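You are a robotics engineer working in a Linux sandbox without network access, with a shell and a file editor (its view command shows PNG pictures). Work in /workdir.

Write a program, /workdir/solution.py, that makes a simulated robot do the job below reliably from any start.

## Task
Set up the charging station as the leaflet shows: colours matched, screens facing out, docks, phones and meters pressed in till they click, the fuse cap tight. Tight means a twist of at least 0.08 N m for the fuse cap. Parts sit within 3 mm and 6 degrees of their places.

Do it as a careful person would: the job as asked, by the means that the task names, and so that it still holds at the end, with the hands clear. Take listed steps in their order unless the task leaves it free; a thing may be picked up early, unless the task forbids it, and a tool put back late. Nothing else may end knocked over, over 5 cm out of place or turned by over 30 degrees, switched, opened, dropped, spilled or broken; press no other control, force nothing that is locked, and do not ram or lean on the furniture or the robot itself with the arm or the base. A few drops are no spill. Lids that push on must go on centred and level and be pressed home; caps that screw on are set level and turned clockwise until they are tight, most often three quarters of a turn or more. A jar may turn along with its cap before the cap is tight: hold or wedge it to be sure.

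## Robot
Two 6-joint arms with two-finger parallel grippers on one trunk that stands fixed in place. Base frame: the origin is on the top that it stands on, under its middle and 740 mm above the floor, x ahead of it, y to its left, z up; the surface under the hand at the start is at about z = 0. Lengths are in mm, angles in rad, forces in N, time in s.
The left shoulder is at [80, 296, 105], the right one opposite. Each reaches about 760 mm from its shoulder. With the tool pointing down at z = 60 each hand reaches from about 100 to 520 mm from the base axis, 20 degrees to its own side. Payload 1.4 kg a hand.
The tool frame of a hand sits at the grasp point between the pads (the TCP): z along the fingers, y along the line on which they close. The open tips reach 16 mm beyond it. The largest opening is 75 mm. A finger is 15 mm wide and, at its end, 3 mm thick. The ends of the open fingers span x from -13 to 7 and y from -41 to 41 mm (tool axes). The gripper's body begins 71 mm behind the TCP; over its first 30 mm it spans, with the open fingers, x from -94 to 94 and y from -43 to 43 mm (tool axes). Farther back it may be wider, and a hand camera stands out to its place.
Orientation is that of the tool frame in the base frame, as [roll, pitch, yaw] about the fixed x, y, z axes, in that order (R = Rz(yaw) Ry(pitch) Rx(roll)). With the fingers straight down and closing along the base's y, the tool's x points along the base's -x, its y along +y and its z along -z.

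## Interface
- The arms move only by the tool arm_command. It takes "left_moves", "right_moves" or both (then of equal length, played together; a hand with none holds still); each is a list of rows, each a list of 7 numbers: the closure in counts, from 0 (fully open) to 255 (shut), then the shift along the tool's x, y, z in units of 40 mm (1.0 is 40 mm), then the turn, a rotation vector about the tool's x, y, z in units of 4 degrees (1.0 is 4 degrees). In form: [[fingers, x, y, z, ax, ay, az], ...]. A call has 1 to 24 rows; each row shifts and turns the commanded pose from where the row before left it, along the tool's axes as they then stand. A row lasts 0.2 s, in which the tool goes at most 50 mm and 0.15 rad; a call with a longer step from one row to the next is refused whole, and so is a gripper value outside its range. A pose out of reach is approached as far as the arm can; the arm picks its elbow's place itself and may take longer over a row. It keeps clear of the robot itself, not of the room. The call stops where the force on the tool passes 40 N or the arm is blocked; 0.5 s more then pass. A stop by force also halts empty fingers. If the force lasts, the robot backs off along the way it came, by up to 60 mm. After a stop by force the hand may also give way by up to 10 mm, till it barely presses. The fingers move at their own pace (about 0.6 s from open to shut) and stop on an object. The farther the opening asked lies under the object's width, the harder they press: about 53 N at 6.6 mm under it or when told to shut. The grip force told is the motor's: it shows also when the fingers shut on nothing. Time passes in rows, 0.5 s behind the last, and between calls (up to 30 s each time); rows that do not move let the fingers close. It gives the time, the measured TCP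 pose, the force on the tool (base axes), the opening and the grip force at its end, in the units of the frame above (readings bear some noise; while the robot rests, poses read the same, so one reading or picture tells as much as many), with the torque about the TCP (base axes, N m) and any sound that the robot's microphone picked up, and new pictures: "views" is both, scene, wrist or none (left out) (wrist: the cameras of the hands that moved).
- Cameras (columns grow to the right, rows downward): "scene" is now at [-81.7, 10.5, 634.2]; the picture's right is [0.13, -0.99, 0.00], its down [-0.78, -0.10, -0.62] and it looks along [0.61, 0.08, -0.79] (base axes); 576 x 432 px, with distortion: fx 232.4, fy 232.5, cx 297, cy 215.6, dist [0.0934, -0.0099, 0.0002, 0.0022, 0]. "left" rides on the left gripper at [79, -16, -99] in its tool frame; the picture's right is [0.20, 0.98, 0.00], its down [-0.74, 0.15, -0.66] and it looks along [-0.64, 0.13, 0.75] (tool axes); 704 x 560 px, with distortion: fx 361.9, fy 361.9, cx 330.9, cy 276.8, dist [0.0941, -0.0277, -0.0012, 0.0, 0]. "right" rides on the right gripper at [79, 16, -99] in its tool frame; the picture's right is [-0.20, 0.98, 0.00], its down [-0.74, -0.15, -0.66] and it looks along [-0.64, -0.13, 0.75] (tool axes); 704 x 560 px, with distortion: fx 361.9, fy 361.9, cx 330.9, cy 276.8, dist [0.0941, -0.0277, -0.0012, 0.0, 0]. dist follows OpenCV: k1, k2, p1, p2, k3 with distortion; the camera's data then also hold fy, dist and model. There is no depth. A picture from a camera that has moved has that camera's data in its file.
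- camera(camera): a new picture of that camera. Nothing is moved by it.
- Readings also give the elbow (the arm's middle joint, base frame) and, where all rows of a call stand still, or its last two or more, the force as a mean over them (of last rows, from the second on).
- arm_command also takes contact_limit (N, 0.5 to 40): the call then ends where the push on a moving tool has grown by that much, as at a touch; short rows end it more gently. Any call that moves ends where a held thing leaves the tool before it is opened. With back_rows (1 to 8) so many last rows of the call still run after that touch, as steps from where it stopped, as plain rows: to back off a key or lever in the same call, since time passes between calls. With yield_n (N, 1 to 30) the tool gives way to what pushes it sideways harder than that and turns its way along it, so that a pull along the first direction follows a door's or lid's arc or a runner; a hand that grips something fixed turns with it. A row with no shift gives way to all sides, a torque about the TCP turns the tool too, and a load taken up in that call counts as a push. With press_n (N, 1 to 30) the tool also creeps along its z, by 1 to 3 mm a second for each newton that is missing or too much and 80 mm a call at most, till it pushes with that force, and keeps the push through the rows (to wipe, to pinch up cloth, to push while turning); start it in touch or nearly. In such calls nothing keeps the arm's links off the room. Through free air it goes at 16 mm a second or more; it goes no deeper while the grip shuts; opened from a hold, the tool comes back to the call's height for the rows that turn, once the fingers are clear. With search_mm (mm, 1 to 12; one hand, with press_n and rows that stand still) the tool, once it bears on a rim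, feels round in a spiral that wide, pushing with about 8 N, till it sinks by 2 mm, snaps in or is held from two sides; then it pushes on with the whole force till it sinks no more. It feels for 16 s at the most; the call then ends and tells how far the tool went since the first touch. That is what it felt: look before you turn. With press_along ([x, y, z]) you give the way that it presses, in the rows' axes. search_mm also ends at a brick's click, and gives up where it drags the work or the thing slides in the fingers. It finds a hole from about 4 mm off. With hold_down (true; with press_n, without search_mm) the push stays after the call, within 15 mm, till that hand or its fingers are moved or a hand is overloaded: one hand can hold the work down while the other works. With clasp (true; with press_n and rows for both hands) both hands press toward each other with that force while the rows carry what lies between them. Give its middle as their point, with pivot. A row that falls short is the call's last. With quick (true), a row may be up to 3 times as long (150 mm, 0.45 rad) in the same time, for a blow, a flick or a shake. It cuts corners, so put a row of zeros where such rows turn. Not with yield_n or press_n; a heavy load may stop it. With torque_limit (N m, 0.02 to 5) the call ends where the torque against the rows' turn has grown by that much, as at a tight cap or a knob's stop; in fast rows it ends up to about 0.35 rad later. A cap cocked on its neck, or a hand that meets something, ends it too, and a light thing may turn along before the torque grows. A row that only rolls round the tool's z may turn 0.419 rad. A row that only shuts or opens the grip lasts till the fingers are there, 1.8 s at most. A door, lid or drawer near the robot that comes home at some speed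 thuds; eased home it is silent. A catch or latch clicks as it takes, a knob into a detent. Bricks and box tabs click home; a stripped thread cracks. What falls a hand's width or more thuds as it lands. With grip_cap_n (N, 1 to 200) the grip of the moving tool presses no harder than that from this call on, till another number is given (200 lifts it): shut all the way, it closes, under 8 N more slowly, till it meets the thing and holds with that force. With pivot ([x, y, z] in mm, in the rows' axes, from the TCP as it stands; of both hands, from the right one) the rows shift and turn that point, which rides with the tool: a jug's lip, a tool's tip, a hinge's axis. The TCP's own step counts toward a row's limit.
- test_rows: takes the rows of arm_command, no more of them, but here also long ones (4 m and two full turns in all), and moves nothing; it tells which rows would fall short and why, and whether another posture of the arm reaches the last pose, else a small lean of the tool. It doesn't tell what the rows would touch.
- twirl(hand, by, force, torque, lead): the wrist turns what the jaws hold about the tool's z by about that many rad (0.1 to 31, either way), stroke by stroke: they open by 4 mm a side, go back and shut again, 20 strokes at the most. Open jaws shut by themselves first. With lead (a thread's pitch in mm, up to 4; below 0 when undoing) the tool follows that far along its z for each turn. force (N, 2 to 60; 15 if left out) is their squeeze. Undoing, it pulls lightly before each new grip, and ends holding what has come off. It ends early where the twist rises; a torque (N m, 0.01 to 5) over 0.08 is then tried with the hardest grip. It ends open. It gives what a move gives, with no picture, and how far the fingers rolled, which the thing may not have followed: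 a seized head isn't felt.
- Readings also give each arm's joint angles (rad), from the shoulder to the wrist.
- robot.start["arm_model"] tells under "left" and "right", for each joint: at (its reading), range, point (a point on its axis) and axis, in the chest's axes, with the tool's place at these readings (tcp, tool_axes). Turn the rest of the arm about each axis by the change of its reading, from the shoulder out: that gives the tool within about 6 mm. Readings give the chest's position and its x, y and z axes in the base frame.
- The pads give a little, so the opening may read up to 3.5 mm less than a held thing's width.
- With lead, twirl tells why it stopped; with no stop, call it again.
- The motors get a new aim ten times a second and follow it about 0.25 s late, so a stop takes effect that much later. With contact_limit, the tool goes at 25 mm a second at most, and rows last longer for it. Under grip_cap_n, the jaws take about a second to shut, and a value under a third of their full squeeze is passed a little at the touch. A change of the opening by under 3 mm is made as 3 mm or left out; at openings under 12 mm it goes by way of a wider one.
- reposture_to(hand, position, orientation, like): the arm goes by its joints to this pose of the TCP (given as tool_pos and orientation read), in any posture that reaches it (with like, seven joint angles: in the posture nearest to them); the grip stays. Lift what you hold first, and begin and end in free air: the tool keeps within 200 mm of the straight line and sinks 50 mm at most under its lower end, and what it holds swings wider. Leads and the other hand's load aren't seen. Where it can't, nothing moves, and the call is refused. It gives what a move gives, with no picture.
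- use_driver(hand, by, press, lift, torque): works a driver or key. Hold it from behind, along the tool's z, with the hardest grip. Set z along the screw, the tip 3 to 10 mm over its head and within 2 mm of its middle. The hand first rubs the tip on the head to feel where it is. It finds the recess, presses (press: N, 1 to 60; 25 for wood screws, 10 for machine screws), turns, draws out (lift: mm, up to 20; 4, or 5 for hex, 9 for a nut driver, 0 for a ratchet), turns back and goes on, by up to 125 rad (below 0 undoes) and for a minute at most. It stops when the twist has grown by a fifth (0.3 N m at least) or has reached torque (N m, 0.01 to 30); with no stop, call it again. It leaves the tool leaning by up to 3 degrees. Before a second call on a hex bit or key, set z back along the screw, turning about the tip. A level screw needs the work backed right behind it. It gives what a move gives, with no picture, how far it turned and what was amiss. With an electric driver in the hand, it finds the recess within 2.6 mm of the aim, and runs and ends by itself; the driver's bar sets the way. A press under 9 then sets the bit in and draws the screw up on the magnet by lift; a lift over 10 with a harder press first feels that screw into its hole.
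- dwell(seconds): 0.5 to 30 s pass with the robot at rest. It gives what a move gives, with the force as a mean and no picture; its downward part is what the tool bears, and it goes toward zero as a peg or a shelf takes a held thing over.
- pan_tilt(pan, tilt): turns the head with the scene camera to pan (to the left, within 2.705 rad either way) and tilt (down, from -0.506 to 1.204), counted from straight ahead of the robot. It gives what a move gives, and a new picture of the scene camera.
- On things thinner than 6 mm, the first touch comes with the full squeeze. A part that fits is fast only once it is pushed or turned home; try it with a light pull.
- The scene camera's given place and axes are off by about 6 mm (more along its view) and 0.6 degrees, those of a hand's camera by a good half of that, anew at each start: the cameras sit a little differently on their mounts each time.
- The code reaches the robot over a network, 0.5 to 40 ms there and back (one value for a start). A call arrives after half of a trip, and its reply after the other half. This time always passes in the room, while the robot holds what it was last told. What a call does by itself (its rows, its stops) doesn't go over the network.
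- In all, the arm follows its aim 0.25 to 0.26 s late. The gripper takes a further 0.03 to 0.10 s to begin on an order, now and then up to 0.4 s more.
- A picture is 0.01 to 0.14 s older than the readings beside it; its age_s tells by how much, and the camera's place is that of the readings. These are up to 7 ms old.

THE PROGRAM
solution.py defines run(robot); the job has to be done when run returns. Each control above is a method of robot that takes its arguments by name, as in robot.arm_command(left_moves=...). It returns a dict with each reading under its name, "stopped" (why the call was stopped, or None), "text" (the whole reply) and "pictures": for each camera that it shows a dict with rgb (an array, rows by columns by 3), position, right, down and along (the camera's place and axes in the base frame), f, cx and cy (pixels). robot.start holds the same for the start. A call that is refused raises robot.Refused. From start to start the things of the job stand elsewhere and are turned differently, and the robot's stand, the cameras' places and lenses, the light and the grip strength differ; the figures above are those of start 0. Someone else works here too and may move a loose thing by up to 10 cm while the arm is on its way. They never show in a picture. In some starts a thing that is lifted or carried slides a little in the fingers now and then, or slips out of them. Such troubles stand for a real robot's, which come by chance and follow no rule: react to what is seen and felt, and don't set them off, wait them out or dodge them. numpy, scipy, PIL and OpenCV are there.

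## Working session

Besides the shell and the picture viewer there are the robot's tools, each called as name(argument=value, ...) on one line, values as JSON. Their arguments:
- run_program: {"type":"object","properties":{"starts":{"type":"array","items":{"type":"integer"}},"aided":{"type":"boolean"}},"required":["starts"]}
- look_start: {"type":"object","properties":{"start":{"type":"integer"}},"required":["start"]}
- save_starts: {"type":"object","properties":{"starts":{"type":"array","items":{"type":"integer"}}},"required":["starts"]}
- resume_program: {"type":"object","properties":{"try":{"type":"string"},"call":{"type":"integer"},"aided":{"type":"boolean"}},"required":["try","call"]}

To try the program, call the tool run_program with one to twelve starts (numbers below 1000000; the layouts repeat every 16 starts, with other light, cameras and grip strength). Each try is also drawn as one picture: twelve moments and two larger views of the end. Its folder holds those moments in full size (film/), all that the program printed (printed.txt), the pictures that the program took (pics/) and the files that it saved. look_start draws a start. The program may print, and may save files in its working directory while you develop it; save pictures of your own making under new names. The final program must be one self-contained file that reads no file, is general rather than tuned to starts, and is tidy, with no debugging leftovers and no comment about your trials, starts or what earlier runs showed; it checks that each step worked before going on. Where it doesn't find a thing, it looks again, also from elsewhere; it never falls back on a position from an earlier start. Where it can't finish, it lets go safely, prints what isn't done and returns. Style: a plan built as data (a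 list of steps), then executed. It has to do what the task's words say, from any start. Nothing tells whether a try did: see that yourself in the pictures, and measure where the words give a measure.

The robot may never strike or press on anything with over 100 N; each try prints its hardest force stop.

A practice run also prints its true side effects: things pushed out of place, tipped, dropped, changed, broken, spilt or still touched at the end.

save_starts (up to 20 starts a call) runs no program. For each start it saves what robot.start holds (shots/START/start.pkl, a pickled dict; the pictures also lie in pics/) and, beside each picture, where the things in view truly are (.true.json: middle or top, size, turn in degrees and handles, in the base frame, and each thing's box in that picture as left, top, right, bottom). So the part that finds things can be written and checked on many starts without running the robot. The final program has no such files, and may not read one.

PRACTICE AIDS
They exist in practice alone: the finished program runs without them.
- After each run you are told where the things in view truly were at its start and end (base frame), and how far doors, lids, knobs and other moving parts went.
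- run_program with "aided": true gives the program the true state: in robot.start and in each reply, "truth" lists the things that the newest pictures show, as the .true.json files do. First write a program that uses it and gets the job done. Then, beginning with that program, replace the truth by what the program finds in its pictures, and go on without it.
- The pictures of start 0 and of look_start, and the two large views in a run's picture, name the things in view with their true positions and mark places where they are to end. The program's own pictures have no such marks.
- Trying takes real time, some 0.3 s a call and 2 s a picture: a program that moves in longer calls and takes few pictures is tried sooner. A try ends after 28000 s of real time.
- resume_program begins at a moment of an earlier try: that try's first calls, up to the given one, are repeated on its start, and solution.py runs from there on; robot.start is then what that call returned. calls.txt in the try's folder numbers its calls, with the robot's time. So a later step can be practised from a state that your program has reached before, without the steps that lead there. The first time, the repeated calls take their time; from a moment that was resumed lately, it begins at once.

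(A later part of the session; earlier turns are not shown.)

```bash
cd /workdir && cat src/55_room.py src/60_route.py
```

```text
# ---------------------------------------------------------------- things, seats and free space

FREE, BENCH_TOP = 14.0, 1.2
FACES = [np.eye(3), *(rot(axis, way * np.pi / 2) for axis in (Y, X) for way in (-1, 1)), rot(Y, np.pi)]


def block(x, y, z, T=np.eye(4)):
    """A box between the given bounds, as the pose of its middle and its half sizes."""
    low, high = np.array([x, y, z], float).T
    return T @ pose((low + high) / 2), (high - low) / 2


def depth_in(P, T, half):
    """How far points lie outside a box (below 0: inside)."""
    d = abs((P - T[:3, 3].astype(P.dtype)) @ T[:3, :3].astype(P.dtype)) - half.astype(P.dtype)
    out = np.maximum(d, 0)
    within = np.minimum(np.maximum(np.maximum(d[..., 0], d[..., 1]), d[..., 2]), 0)
    return np.sqrt(np.einsum("...k,...k", out, out)) + within


def skin(T, half, spacing, radius=0.0):
    """Balls (x, y, z, radius) over the surface of a box."""
    grid = np.array(list(itertools.product(*[np.linspace(-1, 1, int(2 * h / spacing) + 2) for h in half])))
    P = apply(T, grid[abs(grid).max(1) == 1] * half)
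    return np.c_[P, np.full(len(P), radius)]


@functools.lru_cache
def hand_balls(side, opening):
    """Groups of balls that cover a hand: each finger, the body and the camera."""
    finger = []
    for z in np.arange(16, -60, -4.5):
        far = np.interp(-z, (-16, 10, 25, 37, 45, 52, 58), (-7, -25, -39, -52, -67, -84, -95))
        thick, spare = np.interp(-z, (-16, 10, 48, 60), (3, 7.5, 19, 21)), np.interp(-z, (0, 60), (0, 2))
        finger += [(x, thick + opening / 2, z, spare) for x in np.linspace(far, 7, int((7 - far) / 7) + 2)]
        finger += [(far, y + opening / 2, z, spare) for y in np.arange(0, thick - 1, 5)] + [(7, opening / 2, z, 0)]
    body = skin(*block((-89, 3), (-38, 38), (-100, -68)), 13, 9)
    camera = np.array([87, -16 if side == "left" else 16, -108, 26.0])
    stalk = np.linspace((-20, 0, -130, 15), camera - (0, 0, 0, 11), 7)
    motor = [(-44, 0, z, 42) for z in (-115, -140, -166)]
    return [np.array(finger), np.array(finger) * (1, -1, 1, 1), body, np.r_[[camera], stalk, motor]]


@functools.lru_cache
def guard_balls(side, opening):
    """The balls round a hand that the robot itself keeps off the arm's own foot and upper arm."""
    finger = [(0, 2, 10, 17), (0, 2, -15, 17), (0, 10, -50, 24), (-40, 10, -50, 24), (-85, 10, -55, 24)]
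    body = [(87, -16 if side == "left" else 16, -103, 29), (35, 0, -116, 20), (-44, 0, -140, 26)]
    return np.array([(x, s * (y + opening / 2), z, r) for x, y, z, r in finger for s in (-1, 1)]
                    + [(x, y, -84, 14) for x in (-80, -44, -8) for y in (-30, 30)] + body)


def off_line(P, a, b):
    """How far points lie from the stretch between a and b."""
    share = np.clip(((P - a) * (b - a)).sum(-1) / norm(b - a) ** 2, 0, 1)
    return norm(P - a - share[..., None] * (b - a))


class Thing:
    """Anything on the bench.

    T is its pose (None while unknown), seat what it stands in, trail where it was picked up and hunches the poses
    that pictures have hinted at.
    """

    def __init__(self, name, kind, shape):
        self.name, self.kind, self.shape = name, kind, shape
        self.T = self.seat = None
        self.trail, self.hunches = [], []
        self.blocks = [block(*np.c_[solid.points.min(0), solid.points.max(0)]) for solid in shape.solids]
        if kind == "leaflet":
            self.blocks = [block((-3, 60), (-218, 218), (0, 306), pose(R=rot(Y, np.radians(31.8))))]
        self.corners = np.concatenate([solid.points for solid in shape.solids])
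        self.middle = (self.corners.min(0) + self.corners.max(0)) / 2
        self.radius = norm(self.corners - self.middle).max()
        self.balls = np.concatenate([skin(T, half, self.radius / 8 + 2) for T, half in self.blocks])
        self.roughness = spread(0.1, 0.06) if kind == "station" else spread(0.3, np.degrees(0.3 / self.radius))


class Seat:
    """A place for a part on a base thing (None: the bench).

    The hand sets the part in by depth; let go, it sinks by drop. The way in is narrow from the height mouth down.
    A part is to end in its home.
    """

    def __init__(self, base, offset, depth=0.0, play=spread((1.5, 1.5, 0.5), (1, 1, 3)), home=False, clicks=False,
                 drop=0.0, mouth=None):
        self.base, self.offset, self.depth, self.play = base, offset, depth, play
        self.home, self.clicks, self.drop, self.mouth = home, clicks, drop, mouth or depth

    @property
    def T(self):
        return self.base.T @ self.offset if self.base else self.offset

    def but(self, **changes):
        other = copy.copy(self)
        vars(other).update(changes)
        return other

    def turned(self, yaw):
        return self.but(offset=self.offset @ pose(R=rot(Z, yaw)))

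    def loosely(self):
        """The same place for a part that is not pressed home."""
        short = 2.0 * self.clicks
        return self.but(offset=shifted(self.offset, short * Z), depth=self.depth - short, mouth=self.mouth - short,
                        home=False, clicks=False)

    def same(self, other):
        return other is not None and other.base is self.base and norm(other.offset[:2, 3] - self.offset[:2, 3]) < 1


def at_home(part):
    return part.seat is not None and part.seat.home


def face_of(T):
    """Of the ways that a part can lie, the one nearest to a pose."""
    return max(FACES, key=lambda face: face[2] @ T[2, :3])


def resting(part, R, spot, yaw):
    """The pose of a part that is turned by R and then by yaw, and touches the ground at a spot."""
    R = rot(Z, yaw) @ R
    return pose(spot - np.r_[R[:2] @ part.middle, (part.corners @ R[2]).min()], R)


class Room:
    """What an arm has to keep off. The fixed parts are given from the station, which stands among them."""

    AROUND_STATION = [block((-900, 900), (-900, 900), (-200, -STATION_TOP + MAT)),
                      block((330, 500), (-900, 900), (-50, 900)), block((-900, 500), (-800, -630), (-50, 900)),
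                      block((-250, 330), (520, 900), (-50, 70)), block((130, 330), (500, 900), (-50, 230)),
                      block((5, 35), (-218, 182), (-40, -26))]
    AROUND_ROBOT = [block((-130, 55), (-50, 50), (0, 700)), block((10, 105), (255, 345), (0, 140)),
                    block((10, 105), (-345, -255), (0, 140))]

    def __init__(self, arm, other_hand, things, survey):
        self.arm, station = arm, things[0]
        self.blocks = [(None, station.T @ T, half) for T, half in self.AROUND_STATION]
        self.blocks += [(None, T, half) for T, half in self.AROUND_ROBOT]
        self.blocks.append((None, *block((-100, 115), (-70, 70), (-215, 20), other_hand)))
        for thing in things:
            if thing.T is not None:
                grow = np.clip(1.5 * survey.sway(thing, station) - 3, 0, 20) * np.array([1, 1, 0.2])
                self.blocks += [(thing, thing.T @ T, half + grow) for T, half in thing.blocks]

    def with_thing(self, thing, T):
        """The same room with one thing elsewhere."""
        room = copy.copy(self)
        room.blocks = [b for b in self.blocks if b[0] is not thing] + [(thing, T @ B, half) for B, half in thing.blocks]
        return room

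    def distance(self, T, balls, without=(), limit=40.0, floor=True):
        """How far a group of balls, at each of the poses T, stays from everything (up to a limit)."""
        out = np.full(len(T), limit)
        middle = (balls[:, :3].min(0) + balls[:, :3].max(0)) / 2
        centres, size = T[:, :3, :3] @ middle + T[:, :3, 3], (norm(balls[:, :3] - middle) + balls[:, 3]).max()
        P = (balls[:, :3] @ T[:, :3, :3].transpose(0, 2, 1) + T[:, None, :3, 3]).astype(np.float32)
        for thing, place, half in self.blocks[not floor:]:
            if thing is None or thing not in without:
                near = depth_in(centres, place, half) < size + out
                if near.any():
                    out[near] = np.minimum(out[near], (depth_in(P[near], place, half) - balls[:, 3]).min(1))
        return out

    def off_itself(self, q, opening):
        """How far the hand stays from where the robot would halt it for its own arm's sake."""
        T, joints, _ = self.arm.chain.forward(self.arm.motor_angles(q))
        balls, foot = guard_balls(self.arm.side, round(opening)), joints[0, 0] * (1, 1, 0)
        P = balls[:, :3] @ T[:, :3, :3].transpose(0, 2, 1) + T[:, None, :3, 3]
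        off = np.minimum(off_line(P, foot, foot + 82 * Z) - 66, off_line(P, joints[:, [1]], joints[:, [2]]) - 38)
        return (off - balls[:, 3]).min(1)

    def push_lacking(self, q, point, opening):
        """By how many N a push down on a point falls short, because its aim comes too near the arm itself."""
        _, joints, axes = self.arm.chain.forward(q)
        give = np.cross(point - joints, axes)[..., 2] / 1000 * (1 / STIFFNESS + SAG)
        halted = [self.off_itself(q + force * give, opening) < 0 for force in range(10, 35, 4)]
        return 4 * np.logical_or.accumulate(halted).sum(0)

    def clearance(self, q, opening, load=None, without=()):
        """How far the arm stays from everything. load: a part and its pose in the hand."""
        T, joints, _ = self.arm.chain.forward(q)
        without = (*without, load[0]) if load else without
        out = np.min([self.distance(T, balls, without) for balls in hand_balls(self.arm.side, round(opening))], 0)
        links = np.stack([joints[:, 2], (joints[:, 2] + joints[:, 3]) / 2, joints[:, 3], joints[:, 4]], 1)
        out = np.minimum(out, np.min([depth_in(links, place, half) for _, place, half in self.blocks], (0, 2)) - 42)
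        out = np.minimum(out, self.off_itself(q, opening))
        return np.minimum(out, self.distance(T @ load[1], load[0].balls, without)) if load else out

    def way_out(self, T, opening, load=None, rise=0.0, least=1.0):
        """Tool poses that lead from T, first straight up by rise, into free air; None where there are none."""
        start = shifted(T, rise * Z)
        if rise:
            q, margin = self.arm.solve([shifted(T, h * Z) for h in np.linspace(0, rise, 4)])
            if margin.min() < 0.01 or self.clearance(q, opening, without=load[:1] if load else ()).min() < least:
                return None
        back = unit((T[:3, 0] - T[:3, 2]) * (1, 1, 0))
        ways = unit([Z, Z + 0.5 * back, -T[:3, 2], Z + 1.2 * back, 0.3 * Z + back])
        lengths = np.arange(0, 130, 6.0)
        q, margin = self.arm.solve([shifted(start, way * length) for way in ways for length in lengths])
        clear = np.where(margin > 0.01, self.clearance(q, opening, load), -9).reshape(len(ways), -1)
        fine = np.minimum.accumulate(clear, 1) >= np.minimum(least, clear[:, :1] - 0.3)
        cost = np.where(fine & (clear > FREE + 2), lengths + 8 * np.arange(len(ways))[:, None], np.inf)
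        way, length = np.unravel_index(cost.argmin(), cost.shape)
        found = np.isfinite(cost.min()) and clear[0, 0] > least - 3
        return [start, shifted(start, ways[way] * lengths[length])] if found else None

    def passable(self, a, b, opening, load, least):
        count = int(travel(a, b) / 14) + 2
        return all(self.clearance(np.linspace(a, b, count)[part], opening, load).min() > least
                   for part in (slice(count // 2 % 6, None, 6), slice(None)))

    def path(self, a, b, opening, load=None):
        """Joint angles that lead from a to b through free air, by at most two corners; None where there are none."""
        least = min(FREE, self.clearance([a, b], opening, load).min() - 2)
        if self.passable(a, b, opening, load, least):
            return [b]
        chance, count = np.random.default_rng(0), 260
        T = self.arm.chain.forward(a + (b - a) * chance.uniform(-0.2, 1.2, (count, 1)).clip(0, 1))[0]
        T[:, :3, 3] += chance.normal((-0.6, 0, 1), 0.9, (count, 3)) * chance.uniform(20, 110, (count, 1))
        q, margin = self.arm.solve(T)
        q = np.r_[q[margin > 0.03], self.arm.parked + chance.normal(0, 0.3, (30, 6))]
        q = q[(self.clearance(q, opening, load) > FREE + 8) & (self.arm.chain.margin(q) > 0.03)]
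        q = q[np.argsort(travel(a, q) + travel(q, b))]
        first, last = [], []
        for corner in q[:90]:
            ends = [self.passable(corner, end, opening, load, least) for end in (a, b)]
            if all(ends):
                return [corner, b]
            pairs = [(corner, other) for other in last if ends[0]] + [(other, corner) for other in first if ends[1]]
            for one, two in sorted(pairs, key=lambda pair: travel(*pair))[:3]:
                if self.passable(one, two, opening, load, least):
                    return [one, two, b]
            first, last = first + [corner] * ends[0], last + [corner] * ends[1]
        return None


def travel(a, b):
    """Roughly how far the hand goes between two sets of joint angles, in mm."""
    return norm((b - a) * (450, 420, 380, 260, 200, 130))


# ---------------------------------------------------------------- choosing grips

# For each kind of part: the points where it is pinched, the best tilt of the hand, and its width
# across y and across x where it may be gripped that way.
HANDLING = {
    "fuse": ([(0, 0, 30)], 25, 6.3, None), "cap": ([(0, 0, 17)], 20, 22, None),
    "rest": ([(0, 0, 68), (0, 0, 54), (0, 0, 42)], 24, 50, None), "dock": ([(-3, 0, 25), (5, 0, 24)], 32, 40, 28),
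    "phone": ([(0, 0, 88), (0, 0, 100), (0, 0, 74)], 24, 58, None), "meter": ([(0, 0, 48)], 32, 24, None),
}
ROUND, LOOSE = ("fuse", "cap"), ("dock", "cap")
REGRIP, UNSEEN, TUMBLE = 2.0, 0.6, 66
BULGES = np.array([(87, 0, -108, 26), (-95, 0, -58, 2), (-89, 0, -68, 9)])


class Grip:
    """A way for one arm to hold a part: T is the tool's pose in the part's frame."""

    def __init__(self, arm, T, width, cost, play=11):
        self.arm, self.T, self.width, self.cost = arm, T, width, cost
        self.opening = min(width + play, WIDEST)


def grips_for(part, arm):
    points, best, wide, deep = HANDLING[part.kind]
    headings = range(0, 360, 15) if part.kind in ROUND else range(0, 360, 90 if deep else 180)
    grips = []
    for heading, tilt, (k, point) in itertools.product(headings, range(0, 70, 4), enumerate(points)):
        T = pose(point, tool_axes(heading, tilt)) @ pose(-PINCH)
        width = deep if deep and heading % 180 else wide
        cost = ((tilt - best) / 25) ** 2 + (0.8 if deep else 0.1) * k + 0.3 * (width != wide)
        grips.append(Grip(arm, T, width, cost))
    return grips


def side_grips(part, arm, up, ahead, leans, offset, play=11):
    """Grips on a part that lies with its axis up on top. They lean toward its axis ahead, offset from its middle."""
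    axis = np.cross(ahead, up)
    grips = []
    for lean, across in itertools.product(leans, (axis, -axis)):
        along = -rot(axis, -np.radians(lean)) @ up
        T = pose(part.middle + offset, np.c_[np.cross(across, along), across, along]) @ pose(-PINCH)
        cost = ((lean - np.mean(leans)) / 40) ** 2 + norm(offset) / 10
        grips.append(Grip(arm, T, np.ptp(part.corners @ axis), cost, play))
    return grips


def tumbling_grips(part, arm, up, ahead):
    return side_grips(part, arm, up, ahead, range(-15, 48, 3), 5 * up + 4 * ahead)


def narrow_grips(part, arm, up):
    """Grips of all sorts, hardly opened, to get a part out of a tight spot."""
    return [grip for ahead in np.eye(3)[abs(up) < 0.5] for high, aside in itertools.product((5, 11), (-8, 0, 8))
            for grip in side_grips(part, arm, up, ahead, range(-40, 41, 8), high * up + aside * ahead, 7)]


def has_fallen(part):
    return lean_of(part.T) > np.pi / 4


def foot_in_sight(grip):
    """Whether the hand's camera sees the foot of a part that is held this way, and what lies just under it."""
    Q = apply(inv(grip.arm.mount) @ inv(grip.T), (0, 0, -8))
    return -Q[1] / Q[2] < 0.68


class Router:
    """Finds the grips, and places for a change of grip, by which a part gets from where it is into a seat."""

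    def __init__(self, part, grips, goals, rooms, setbacks):
        self.part, self.grips, self.goals, self.rooms, self.setbacks = part, grips, goals, rooms, setbacks
        self.poses = np.array([grip.T for grip in grips])
        self.owned = {arm: np.array([grip.arm is arm for grip in grips]) for arm in rooms}

    def reach_costs(self, T, seat):
        """For each grip on the part at T: a cost that grows near the ends of reach and near poses that failed."""
        cost, placed = np.full(len(self.grips), np.inf), T @ self.poses
        lowest = (placed[:, 2, :3] @ BULGES[:, :3].T + placed[:, 2, 3:] - BULGES[:, 3]).min(1)
        for arm, own in self.owned.items():
            these = own & (lowest > MAT + 4)
            if not these.any():
                continue
            tools, raised = placed[these], placed[these]
            raised[:, 2, 3] += seat.depth + 15
            q, margin = arm.solve(np.r_[tools, raised])
            crook, margin = np.reshape([arm.chain.crook(q), margin], (2, 2, -1)).min(1)
            least = 0.04 if seat.base or seat is self.part.seat else 0.08
            strain = np.exp(-margin.clip(0) / 0.12) + 2 * np.exp((STRAIGHT + 0.05 - crook) / 0.1)
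            cost[these] = np.where(margin > least, strain, np.inf)
            for failed in self.setbacks[arm]:
                off = tools - failed
                apart = norm(off[:, :3, 3]) / 40 + norm(off[:, :3, :3].reshape(-1, 9)) / 0.7
                cost[these] += 3 * np.exp(-apart ** 2)
        return cost

    def crowding(self, T, seat, usable):
        """For each usable grip on the part at T: a cost for what is near the hand, blinds it or limits its push."""
        cost = np.full(len(self.grips), np.inf)
        for arm, opening in {(grip.arm, grip.opening) for grip in self.grips}:
            these = usable & np.array([grip.arm is arm and grip.opening == opening for grip in self.grips])
            if these.any():
                room, tools = self.rooms[arm], T @ self.poses[these]
                q = arm.solve(tools)[0]
                clear = room.clearance(q, opening, without=[self.part])
                sight = np.c_[np.linspace(arm.mount[:3, 3], 16 * Z, 13)[2:-2], np.zeros(9)]
                blind = room.distance(tools, sight, [self.part], 1.0) < 0
                weak = room.push_lacking(q, T[:3, 3], opening - 11) if seat.clicks else 0
                cost[these] = np.where(clear > 1.0, 1.5 * np.exp(-clear / 4) + 1.5 * blind + 0.12 * weak, np.inf)
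        if seat.base and seat is not self.part.seat:
            cost += [(seat.base.kind == "rack") + (0 if foot_in_sight(grip) else 2.5) for grip in self.grips]
        return cost

    def open_to(self, T, seat, grip):
        """Whether the hand gets to and from the part at T, both empty and loaded."""
        room = self.rooms[grip.arm].with_thing(self.part, T)
        depth = max(seat.depth, MAT - apply(T, self.part.corners)[:, 2].min())
        return bool(room.way_out(T @ grip.T, grip.opening)
                    and room.way_out(T @ grip.T, grip.width, (self.part, inv(grip.T)), depth + 5))

    def route(self, stages, hops):
        """The cost and the legs (grip, seat) of the cheapest way into one of the goal seats."""
        seats = [self.part.seat, *self.goals, *stages]
        poses = [self.part.T] + [seat.T for seat in seats[1:]]
        costs = np.array([self.reach_costs(T, seat) + UNSEEN for T, seat in zip(poses, seats)])
        own = np.array([grip.cost for grip in self.grips])
        looked, opened = set(), set()
        for _ in range(900):
            cost, legs = self.cheapest(costs, own, len(self.goals), hops)
            if not np.isfinite(cost):
                break
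            visits = [(at, g) for g, *ends in legs for at in ends]
            fresh = [at for at, _ in visits if at not in looked]
            if fresh:
                at = fresh[0]
                costs[at] += self.crowding(poses[at], seats[at], np.isfinite(costs[at])) - UNSEEN
                looked.add(at)
                continue
            for at, g in visits:
                if (at, g) not in opened and not self.open_to(poses[at], seats[at], self.grips[g]):
                    costs[at, g] = np.inf
                    break
                opened.add((at, g))
            else:
                return cost + REGRIP * (hops - 1), [(self.grips[g], seats[end]) for g, _, end in legs]
        return np.inf, []

    @staticmethod
    def cheapest(costs, own, goals, hops):
        """The cost and the legs (grip, from, to) of the cheapest way from place 0 to one of the places 1 to goals."""
        so_far, history = np.r_[0, np.full(len(costs) - 1, np.inf)], []
        for _ in range(hops):
            picks = so_far[:, None] + costs + own
            puts = picks.min(0) + costs
            history.append((picks.argmin(0), puts.argmin(1)))
            so_far = puts.min(1)
            at, best = 1 + so_far[1:1 + goals].argmin(), so_far[1:1 + goals].min()
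            so_far[:1 + goals] = np.inf
        legs = []
        for origins, grips in history[::-1]:
            legs.insert(0, (grips[at], origins[grips[at]], at))
            at = legs[0][1]
        return best, legs
```

```bash
cd /workdir && cat src/45_arm.py && cat exp_drop.py devtail.py | head -150
```

```text
# ---------------------------------------------------------------- moving an arm

# Per joint: N m per rad; the lag by friction in rad, unloaded and per N m; the bend in rad per N m; the play in rad.
STIFFNESS = np.array([78, 78, 78, 10, 10, 10.0])
FRICTION = np.array([[6, 3.6, 3.6, 9.9, 10.5, 10.5], [0, 1.95, 1.95, 3.5, 5, 0]]) / 1000
SAG = np.array([0, 1, 5, 10, 5, 5]) / 1000
BACKLASH = np.array([3.3, 0.8, 0.4, 1.1, 2.4, 2.1]) / 1000
SHOULDER, WRIST = np.array([[0, 1, 0, 0, 0, 0], [0, 0, 0, 1, 1, 0]])
WIDEST = 75.0
PINCH, FINGERTIP = np.array([(-1.0, 0.0, 6.0), (-6.0, 0.0, 15.0)])
PHONE_WEIGHT = 1.3


class Trouble(Exception):
    """Something did not go as planned."""


class Missing(Trouble):
    """A part is nowhere to be seen."""

    def __init__(self, part):
        super().__init__(f"the {part.name} was not found")
        self.part = part


class Arm:
    """One arm. q is what its motors read and told what they were told; errors turn q into the true angles."""

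    def __init__(self, robot, side):
        self.robot, self.side, self.chain = robot, side, Chain(robot.start, side)
        self.errors = np.array([np.zeros(6), SAG, BACKLASH, np.zeros(6)])
        self.slack, self.closure, self.clicked = np.zeros(6), 0.0, False
        self.held = self.in_hand = self.hold_doubt = self.width = None
        self.read(robot.start)
        self.told = self.q.copy()
        self.gains = View(robot.start["pictures"][side]).gains
        self.nominal_mount = inv(self.chain.forward(self.q)[0][0]) @ View(robot.start["pictures"][side]).T
        self.mount, self.mount_support = self.nominal_mount, 0.5
        y, heading = (380, 15) if side == "left" else (-320, 0)
        self.parked = self.solve(pose((220, y, 280), tool_axes(heading, 45)))[0][0]

    def read(self, reply):
        self.reply = reply
        value = lambda name: np.array(reply[f"{self.side}_{name}"], float)
        q = value("joint angles")[JOINTS]
        told = pose(value("tool_pos"), Rotation.from_euler("xyz", value("orientation")).as_matrix())
        T, noise = self.chain.forward(q)[0][0], np.repeat([0.12, 0.0006], 3)
        J = self.chain.jacobian(q)[0] / noise[:, None]
        miss = (gap(T, told).reshape(2, 3) @ T[:3, :3].T).ravel() / noise
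        self.q = q + np.linalg.solve(J.T @ J + np.eye(6) / 0.0006 ** 2, J.T @ miss)
        self.opening = float(value("finger_gap"))

    def load(self, q):
        """Torque of the held part's weight about each joint, in N m."""
        if self.held is None or self.held.kind != "phone":
            return np.zeros_like(np.atleast_2d(q))
        return -PHONE_WEIGHT / 1000 * self.chain.jacobian(q, apply(self.in_hand, self.held.middle))[:, 2]

    def droop(self, q):
        """How far the joints give way to the weight that the motors do not make up for."""
        return (self.load(q) + 0.03 * self.chain.own_weight(q)) / STIFFNESS

    def friction(self, q):
        return FRICTION[0] + FRICTION[1] * abs(self.chain.own_weight(q) + self.load(q))

    @property
    def aim(self):
        """Where the motors would come to rest without friction."""
        return self.told + self.droop(self.told)[0]

    def error_terms(self, q, slack):
        """What each kind of error (offset, sag, backlash, local rest) is multiplied with."""
        q = np.atleast_2d(q)
        return np.stack([np.ones_like(q), self.chain.own_weight(q) + self.load(q), -slack + 0 * q, np.ones_like(q)], 1)

    def true_angles(self, q, slack):
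        return q + (self.error_terms(q, slack) * self.errors).sum(1)

    def motor_angles(self, true, slack=0.0):
        return true - (self.error_terms(true, slack) * self.errors).sum(1)

    @property
    def angles(self):
        return self.true_angles(self.q, self.slack)[0]

    @property
    def tool(self):
        return self.chain.forward(self.angles)[0][0]

    @property
    def foot(self):
        """The point that pushes, in the tool frame."""
        return self.in_hand[:3, 3] if self.held else PINCH

    def blinds(self):
        """What hides things from the hand's camera, as (shape, pose in the hand, margin)."""
        hand = [(finger_shape(round(self.opening)) + PALM, np.eye(4), 1.5)]
        return hand + [(self.held.shape, self.in_hand, 1.5)] if self.held else hand

    def solve(self, T):
        """True joint angles for tool poses, and how far their motors stay from the ends of their ranges."""
        true, margin = self.chain.inverse(T)
        return true, np.minimum(margin + 0.02, self.chain.margin(true - self.errors[0]))

    def send(self, aims, opening=None, look=False, **options):
        """Plays one row for each of the aims. Gives why the arm was stopped, if it was."""
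        aims = np.asarray(aims)
        if opening is not None:
            self.closure = float(np.clip(255 * (1 - opening / WIDEST), 0, 255))
        told = self.chain.limited(aims - self.droop(aims))
        for first in range(0, len(aims), 24):
            part = slice(first, first + 24)
            poses = self.chain.forward(np.r_[[self.told], told[part]])[0]
            rows = [[self.closure, *(gap(A, B) / np.repeat([40, np.radians(4)], 3)).tolist()]
                    for A, B in zip(poses, poses[1:])]
            views = "wrist" if look and part.stop >= len(aims) else "none"
            before = self.q
            self.take(self.robot.arm_command(**{self.side + "_moves": rows}, views=views, **options))
            stopped = self.reply["stopped"] or ("out of reach" if "out of reach" in self.reply["text"] else None)
            self.track_slack(before, [] if stopped else aims[part])
            self.told = self.q.copy() if stopped else told[part][-1]
            if self.has_lost():
                raise Trouble(f"the {self.held.name} slipped out of the hand")
            if stopped:
                return stopped
        return None

    def has_lost(self):
        return self.held is not None and self.opening < self.width - 3.5

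    def track_slack(self, start, aims):
        """Notes on which side of its backlash each joint lies, from how far it has gone since it last turned round."""
        at, way, lag = start, np.zeros(6), self.friction(self.q)[0]
        for aim in aims:
            dragged = np.clip(at, aim - lag, aim + lag)
            back = (dragged - at) * way < 0
            self.slack = np.clip(self.slack + back * (at - start) / BACKLASH, -1, 1)
            start, way, at = np.where(back, at, start), np.where(dragged == at, way, dragged - at), dragged
        self.slack = np.clip(self.slack + (self.q - start) / np.maximum(BACKLASH, 0.0015), -1, 1)

    def take(self, reply):
        self.read(reply)
        heard = " ".join(line for line in reply["text"].lower().splitlines() if line.startswith("heard"))
        for sound in re.findall("snap|click|pop", heard):
            self.clicked = sound != "pop"

    def rows(self, path, pace=1.0):
        """Aims along a path of aims, at a share of full speed, starting and ending gently."""
        path = np.asarray(path)
        pieces = np.maximum(np.ceil(abs(np.diff(path, axis=0)).max(1) / 0.03).astype(int), 1)
        path = np.concatenate([np.linspace(a, b, n, endpoint=False) for a, b, n in zip(path, path[1:], pieces)]
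                              + [path[-1:]])
        T = self.chain.forward(path)[0]
        turn = Rotation.from_matrix(T[:-1, :3, :3].transpose(0, 2, 1) @ T[1:, :3, :3]).magnitude()
        shift, swing = norm(np.diff(T[:, :3, 3], axis=0)), abs(np.diff(path, axis=0)).max(1)
        cost = np.r_[0, np.cumsum(np.max([shift / 45, turn / 0.135, swing / 0.2], 0) + 1e-9)]
        for count in itertools.count(1):
            rising, falling = 0.4 * np.arange(1, count + 1), 0.12 * 2.2 ** np.arange(count)[::-1].clip(0, 9)
            speeds = np.minimum(pace, np.minimum(rising, falling))
            if speeds.sum() >= cost[-1]:
                marks = np.cumsum(speeds) / speeds.sum() * cost[-1]
                return np.stack([np.interp(marks, cost, column) for column in path.T], 1)

    def lead(self, path):
        """Aims for true joint angles: each motor that has to move leads by what friction takes."""
        way, trail, aims = np.zeros(6), self.angles, []
        for true, motor, lag in zip(path, self.motor_angles(path), self.friction(path)):
            moves = abs(true - trail) > 0.0012
            way, trail = np.where(moves, np.sign(true - trail), way), np.where(moves, true, trail)
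            aims.append(np.where(way, motor + way * (lag + self.errors[2]), self.q))
        return np.array(aims)

    def play(self, aims, rest=1, **options):
        """Sends aims, splitting steps that are too long."""
        T = self.chain.forward(np.r_[[self.aim], aims])[0]
        steps = [gap(A, B) for A, B in zip(T, T[1:])]
        counts = [int(max(norm(d[:3]) / 47, norm(d[3:]) / 0.14)) + 1 for d in steps]
        aims = np.concatenate([np.linspace(a, b, n + 1)[1:] for a, b, n in zip([self.aim, *aims], aims, counts)])
        return self.send(np.r_[aims, np.tile(aims[-1], (rest, 1))], **options)

    def follow(self, path, pace=1.0, **options):
        """Moves through true joint angles."""
        return self.play(self.lead(self.rows(np.r_[[self.angles], np.reshape(path, (-1, 6))], 0.85 * pace)), **options)

    def line(self, goal):
        """Joint angles along the tool's straight way to a pose. At a joint's end it leans, but keeps its way."""
        here = self.tool
        count = int(max(norm(gap(here, goal)[:3]) / 12, norm(gap(here, goal)[3:]) / 0.1)) + 1
        T = np.array([between(here, goal, (k + 1) / count) for k in range(count)])
        q, margin = self.solve(T)
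        for _ in range(3 * (margin.min() < 0)):
            q = np.clip(q, *(self.chain.range + self.errors[0][:, None] + (0.01, -0.01)).T)
            miss = (T - self.chain.forward(q)[0])[:, :3] @ np.r_[self.foot, 1]
            q[:, :3] += (np.linalg.pinv(self.chain.jacobian(q, self.foot)[:, :3, :3], 0.1) @ miss[..., None])[..., 0]
        return q

    def comes_free(self, goal, pace, within):
        """Goes straight to a pose. Says whether the hand got at least half way there, and was not held back."""
        far = norm(gap(self.tool, goal)[:3])
        stopped = self.follow(self.line(goal), pace)
        return stopped == "out of reach" or norm(gap(self.tool, goal)[:3]) < max(far / 2, within)

    def reach(self, goal, within=1.5):
        """Goes slowly to a nearby pose, and once more if the pinch is not there."""
        for _ in range(2):
            if self.follow(self.line(goal), 0.2) or norm(apply(goal, PINCH) - apply(self.tool, PINCH)) < within:
                break

    def sight(self, point):
        """The turns of the shoulder and of two wrist joints that bring the foot to a point."""
        J = self.chain.jacobian(self.angles, self.foot)[0, :3] * (SHOULDER + WRIST)
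        return np.linalg.pinv(J) @ (point - apply(self.tool, self.foot))

    def steer(self, point):
        """Turns the wrist until the shoulder alone can lower the foot on to a point."""
        for _ in range(6):
            turn = self.sight(point) * WRIST
            way = np.sign(turn) * (abs(turn) > 0.003)
            if not way.any():
                return
            lag = np.clip((self.aim - self.q) * way, *np.outer((1, 1.6), self.friction(self.q)))
            self.send([self.q + way * (abs(turn) + lag + BACKLASH * (1 - way * self.slack))] * 2)

    def lower(self, point, beyond, **options):
        """Lowers the foot by the shoulder alone, while friction holds the other joints."""
        turn, lag = self.sight(point - beyond * Z), self.friction(self.q)[0]
        return self.play([self.q + (share * turn + lag) * SHOULDER for share in (0.3, 0.55, 0.8, 1)], **options)

    def press(self, true, pushes, **options):
        """Aims at joint angles and so far beyond them that the foot gives each of the pushes in turn.

        A push is a force in N and a twist about the vertical in N m.
        """
        J, lag = self.chain.jacobian(true, self.foot)[0], self.friction(true)
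        torques = np.reshape(pushes, (-1, 4)) @ np.r_[J[:3] / 1000, J[5:]]
        bends = (1 / STIFFNESS + self.errors[1]) * torques + np.tanh(torques / (2 * lag * STIFFNESS)) * lag
        return self.play(self.motor_angles(true) + bends, **options)

    def set_fingers(self, opening, **options):
        return self.send([self.aim], opening, **options)

    def settle(self):
        """Aims the motors where they stand. That ends any push, and the drift that the rows gather."""
        told = self.chain.limited(self.q - self.droop(self.q)[0])
        T = self.chain.forward(told)[0][0]
        try:
            self.take(self.robot.reposture_to(hand=self.side, position=T[:3, 3].tolist(),
                                              orientation=Rotation.from_matrix(T[:3, :3]).as_euler("xyz").tolist(),
                                              like=np.insert(told, 2, 0).tolist()))
            self.told = told
        except self.robot.Refused:
            self.play([self.q])
class Dropper:
    def __init__(s,r,n): s.r=r;s.start=r.start;s.Refused=r.Refused;s.count=None;s.rng=np.random.default_rng(n);s.done=set();s.job=None;s.D={}
    def __getattr__(s,name): return getattr(s.r,name)
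    def arm_command(s,**k):
        side='left' if 'left_moves' in k else 'right';rows=k[side+'_moves']
        arm=s.job and s.job.arms[side=='right']
        if not(arm and arm.held and arm.held.kind=='dock' and arm.held.name not in s.done):return s.r.arm_command(**k)
        D=s.D.setdefault(arm.held.name,s.rng.choice([6,12,20,35,60,90]));home=s.job.seats['dock',arm.held.name.split()[0]].T[:3,3]
        T=arm.tool;count=None
        for i,r in enumerate(rows):
            T=T@step(np.array(r[1:])*np.repeat([40,np.radians(4)],3));p=apply(T,arm.foot)
            if norm((p-home)[:2])<D and p[2]>home[2]+10:count=i;break
        if count is None:return s.r.arm_command(**k)
        cut=[list(r) for r in rows[:count+2]]
        for r in cut[count:]:r[0]=255*(1-(arm.width+7)/75)
        s.done.add(arm.held.name)
        s.r.arm_command(**{side+'_moves':cut[:24],'views':'none'})
        rep=s.r.arm_command(**{side+'_moves':[[255,0,0,0,0,0,0]],'views':'none'})
        return {**rep,'stopped':'left'}
def experiment(robot,n):
    robot=Dropper(robot,n)
    job=Job(robot);robot.job=job
    job.attempt(Step("surveying the bench", job.survey_bench, ()))
    P=job.plan()
    undone=[st.what for stage in (P[0],P[4],P[5],P[6],P[9]) for st in job.work_through(stage)]
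    _print('drops',len(robot.done),'undone',undone)

# ---- dev only
import pickle,os,sys,time,traceback
np.set_printoptions(precision=2,suppress=True,linewidth=200)
_src=open('/workdir/dev.py').read();exec(_src[_src.index('def show'):_src.index('from mont')])
DEV=dict(clock=0,n=0,job=None,log=None,pic=0,last=None,img=True)
def say(*a):
    print('%6.1f #%d'%(DEV['clock'],DEV['n']),*a,file=DEV['log'],flush=True)
class Tap:
    def __init__(s,r):
        s.r=r;s.start=r.start;s.Refused=r.Refused;s.f=open('tape.pkl','wb') if not isinstance(r,Replay) else None
        if s.f:pickle.dump(r.start,s.f)
    def __getattr__(s,name):
        def call(**k):
            rep=getattr(s.r,name)(**k);DEV['n']+=1;DEV['clock']=rep.get('clock',DEV['clock']);DEV['last']=rep
            if s.f:
                r2=dict(rep);r2['pictures']={c:{**p,'rgb':cv2.imencode('.png',np.asarray(p['rgb']),[16,1])[1]} for c,p in (rep.get('pictures') or {}).items()};pickle.dump((name,k,r2),s.f);s.f.flush()
            extra=[l for l in rep.get('text','').splitlines() if not l.startswith(('left','right','clock','chest','head','stops so far'))]
            if (extra or rep.get('stopped')) and name!='camera':say('   TEXT',name,rep.get('stopped'),extra)
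            return rep
        return call
class Replay:
    class Refused(Exception):pass
    def __init__(s,d):s.f=open(d+'/tape.pkl','rb');s.start=pickle.load(s.f)
    def __getattr__(s,name):
        def call(**k):
            n,k0,rep=pickle.load(s.f);assert n==name,(n,name)
            for p in rep['pictures'].values():p['rgb']=cv2.imdecode(p['rgb'],1)
            return rep
        return call
exec(open('/workdir/snap.py').read())
def snapshot(j):
    if DEV['img']:os.makedirs('snap',exist_ok=True);snap_dump(j,'snap/%d.pkl'%DEV['n'])
def resume(d,n,live):
    j=snap_load('/workdir/runs/%s/snap/%d.pkl'%(d,n),globals(),live);say('RESUMED')
    for a in j.arms:a.read(a.reply)
    return j
_print=print
def print(*a,**k):
    if 'file' in k:return _print(*a,**k)
    say('TROUBLE',*a)
    if os.path.exists('/workdir/exp.py') and 'slipped' in str(a):return
    if a not in DEV.setdefault('said',[]):DEV['said'].append(a);_print(*a,**k)
def before(cls,name,fn):
    old=getattr(cls,name)
    def new(self,*a,**k):fn(self,*a,**k);return old(self,*a,**k)
    setattr(cls,name,new)
before(Job,'attempt',lambda j,st:(say('STEP',st.what),snapshot(j)))
before(Job,'recover',lambda j:snapshot(j))
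before(Handler,'route',lambda j,*a:snapshot(j))
before(Handler,'place',lambda j,*a:snapshot(j))
def _lost(j,part,place):
    say('LOST',part.name,place[:3,3]);os.path.exists('/workdir/exp.py') or _print('LOST',part.name,place[:3,3].round(),'#%d'%DEV['n'])

before(Job,'lost',_lost)
def wrap_method(cls,name,after):
    old=getattr(cls,name)
    def new(self,*a,**k):
        r=old(self,*a,**k);after(self,r,*a,**k);return r
    setattr(cls,name,new)
FITS=[]
Arm.force=property(lambda a:np.array(a.reply[a.side+'_contact_force']))
_E=Edges.__init__
def _ei(s,*a,**k):_E(s,*a,**k);DEV['edges']=s
Edges.__init__=_ei
def _acc(b,r,v,t,f):
    FITS.append((v,f))
    if f.count>=6:say('   fit',t.name,'ok' if r else 'NO',f.count,'%.2f'%f.support,gap(f.guess,f.T)*np.repeat([1,57.3],3))
wrap_method(Bench,'accept',_acc)
_F=Fit.__init__
def _fi(s,*a,**k):_F(s,*a,**k);s.edges=DEV['edges'];DEV['fits']=DEV.get('fits',[])[-1:]+[s]
Fit.__init__=_fi
def _held(b,r,v):
    f=DEV['fits'][-1] if DEV['fits'][-1].shape is not DEV['fits'][-2].shape or DEV['fits'][-1].view is not DEV['fits'][-2].view or DEV['fits'][-1].support>max(.7,DEV['fits'][-2].support+.08) else DEV['fits'][-2];FITS.append((v,f));say('   held',len(v.blinds)>1,f.count,'%.2f'%f.support,gap(f.guess,f.T)*np.repeat([1,57.3],3))
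wrap_method(Bench,'see_held',_held)
def flush_pics():
    if FITS and DEV['img']:
        v=FITS[0][0];os.makedirs('dbg',exist_ok=True);cv2.imwrite('dbg/%04d.jpg'%v.n,show(v,[f for _,f in FITS],flip=v.arm is not None),[1,92])
    FITS.clear()
_V=Survey.view
def _view(s,p,arm=None):
    flush_pics();v=_V(s,p,arm);v.n=DEV['n'];return v
Survey.view=_view
wrap_method(Handler,'look_at',lambda j,r,a,s:say('  miss',r*np.repeat([1,57.3],3),'depth',s.depth,'F',a.force))
def _rt(j,r,ps,s,*a):p=r[0];say('ROUTE',p.name,p.T[:3,3],'%.0f'%np.degrees(yaw_of(p.T)),[(g.arm.side,'t%.0f z%.0f w%.0f'%(np.degrees(np.arccos(-g.T[2,2])),apply(g.T,PINCH)[2],g.width),s.T[:2,3]) for g,s in r[1]])
wrap_method(Handler,'route',_rt)
def _fol(a,r,path,pace=1,**k):
    want=np.reshape(path,(-1,6))[-1];T=a.chain.forward(want)[0][0];pt=a.in_hand[:3,3] if a.held else PINCH
    say('    move',a.side[0],pace,'err',apply(a.tool,pt)-apply(T,pt),'dq',((a.angles-want)*1000).round(),'lag',((a.aim-a.q)*1000).round(),r or '')
wrap_method(Arm,'follow',_fol)
wrap_method(Arm,'press',lambda a,r,g,f,**k:say('    wiggle' if len(f)>11 else '    press',-f[:,2].min(),apply(a.tool,a.foot)-apply(a.chain.forward(g)[0][0],a.foot),'F',a.force,r or ''))
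wrap_method(Arm,'sight',lambda a,r,p:say('      sight',(r*1000)[[1,3,4]].round(),apply(a.tool,a.foot)-p))
wrap_method(Arm,'lower',lambda a,r,p,b,**k:say('    lower',apply(a.tool,a.foot)-p,'F',a.force))
wrap_method(Arm,'set_fingers',lambda a,r,o,**k:say('    fingers',o,a.opening,a.reply[a.side+'_grip_force']))
wrap_method(Job,'stroke',lambda j,r,a,*x:say('STROKE',r,a.reply[a.side+'_moment']))
_run=run
def run(robot):
    DEV['log']=open('log.txt','w');t0=time.process_time();robot=Tap(robot)
    try:
        if os.path.exists('/workdir/exp.py'):
            open('exp.py','w').write(open('/workdir/exp.py').read());exec(open('/workdir/exp.py').read(),globals());experiment(robot,int(os.getcwd().split('start')[-1]))
        else:_run(robot)
    except Exception:
        say(traceback.format_exc());print(traceback.format_exc()[-400:])
    flush_pics();print('clock %.0f calls %d cpu %.0f'%(DEV['clock'],DEV['n'],time.process_time()-t0))
```

```bash
cd /workdir && cat /tmp/sl2.py | head -40; ls runs | awk -F_ '{print $1}' | sort | uniq -c | tr '\n' ' '; echo; grep -H "LOST\|slipped" runs/0{1,2,3}*/printed.txt | grep -v "^runs/0\(28\|29\|30\)" | cut -c1-150 | head -70
```

```text
import re,glob,os
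import numpy as np
for d in sorted(glob.glob('/workdir/runs/02[7-9]_*')+glob.glob('/workdir/runs/03[3-9]_*')):
    if os.path.exists(d+'/exp.py') or not os.path.exists(d+'/log.txt'):continue
    part=None;since=None;ev=[];tc=0
    for l in open(d+'/log.txt'):
        m=re.match(r'\s*([\d.]+) #(\d+) (.*)',l)
        if not m:continue
        t,n,x=float(m[1]),int(m[2]),m[3]
        if x.startswith('ROUTE'):part=x[6:x.index('[')].strip();since=None;low=False;tl=re.search(r"'(t\d+)",x)[1]
        if 'fingers 0 ' in x:since=(n,t);low=False
        if 'lower' in x:low=True
        if 'held True' in x and since:
            v=np.array(re.search(r'\[(.*)\]',x)[1].split(),float)
            if abs(v[2])>4.5 and not low:ev.append('%s %s +%d calls %.0fs dz %.0f'%(part,tl,n-since[0],t-since[1],v[2]))
        if 'left the tool' in x and since:ev.append('SLIP %s %s +%d calls %.1fs %s'%(part,tl,n-since[0],t-since[1],re.search(r'row \d+',x)[0]))
    if ev:print(os.path.basename(d),'; '.join(ev))
      1 002       1 003       3 004       1 005       8 006       7 007       4 008       3 009       2 010       2 011       2 012       1 013       1 014       2 015       1 016       4 017       1 018       6 019       3 020       1 021      12 022       1 023       1 024       1 025       4 026      10 027       6 028      12 029       8 030       6 031      11 032      12 033      12 034      12 035      11 036      12 037 
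runs/019_start6/printed.txt:the blue dock: the blue dock slipped out of the hand
runs/019_start6/printed.txt:LOST blue dock
runs/022_start33/printed.txt:LOST blue phone [463. 260.  30.] #605
runs/022_start34/printed.txt:the blue dock: the blue dock slipped out of the hand
runs/022_start34/printed.txt:LOST blue dock [278. 282.  27.] #350
runs/022_start44/printed.txt:the yellow dock: the yellow dock slipped out of the hand
runs/022_start44/printed.txt:LOST yellow dock [346. 114.  65.] #282
runs/022_start45/printed.txt:LOST blue phone [522. 263.  27.] #550
runs/022_start46/printed.txt:the yellow dock: the yellow dock slipped out of the hand
runs/022_start46/printed.txt:LOST yellow dock [283. 355.  63.] #324
runs/025_start44/printed.txt:LOST yellow dock [346. 114.  65.] #1
runs/026_start40/printed.txt:green #242 the green dock slipped out of the hand [([212.0, 106.0, 15.0], -48.0, 0)]
runs/027_start33/printed.txt:the fuse cap: the fuse cap slipped out of the hand
runs/027_start33/printed.txt:LOST fuse cap [ 431. -339.   42.] #123
runs/027_start33/printed.txt:the yellow bay's back rest: the back rest slipped out of the hand
runs/027_start33/printed.txt:LOST back rest [456.  32.  53.] #570
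runs/027_start36/printed.txt:the green dock: the green dock slipped out of the hand
runs/027_start36/printed.txt:LOST green dock [204. 264.  43.] #318
runs/027_start36/printed.txt:the red phone: the red phone slipped out of the hand
runs/027_start36/printed.txt:LOST red phone [409. 354.  47.] #450
runs/027_start47/printed.txt:LOST fuse cap [408.   4.  47.] #126
runs/033_start112/printed.txt:the red dock: the red dock slipped out of the hand
runs/033_start112/printed.txt:LOST red dock [181.  39.  41.] #259
runs/034_start135/printed.txt:the yellow dock: the yellow dock slipped out of the hand
runs/034_start135/printed.txt:LOST yellow dock [268. 308.  22.] #345
runs/034_start135/printed.txt:the blue phone: the blue phone slipped out of the hand
runs/034_start135/printed.txt:LOST blue phone [441. 414. 109.] #524
runs/035_start131/printed.txt:the yellow dock: the yellow dock slipped out of the hand
runs/035_start131/printed.txt:LOST yellow dock [255. 106.  58.] #340
runs/035_start133/printed.txt:the red bay's back rest: the back rest slipped out of the hand
runs/035_start133/printed.txt:LOST back rest [ 413. -288.   37.] #134
runs/036_start149/printed.txt:the green dock: the green dock slipped out of the hand
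runs/036_start149/printed.txt:LOST green dock [372. 120.  78.] #342
runs/036_start154/printed.txt:the yellow phone: the yellow phone slipped out of the hand
runs/036_start154/printed.txt:LOST yellow phone [452. 279.  48.] #528
runs/037_start158/printed.txt:the yellow dock: the yellow dock slipped out of the hand
runs/037_start158/printed.txt:LOST yellow dock [257. 321.  42.] #321
runs/037_start163/printed.txt:the yellow dock: the yellow dock slipped out of the hand
runs/037_start163/printed.txt:LOST yellow dock [247.  55.  54.] #357
```

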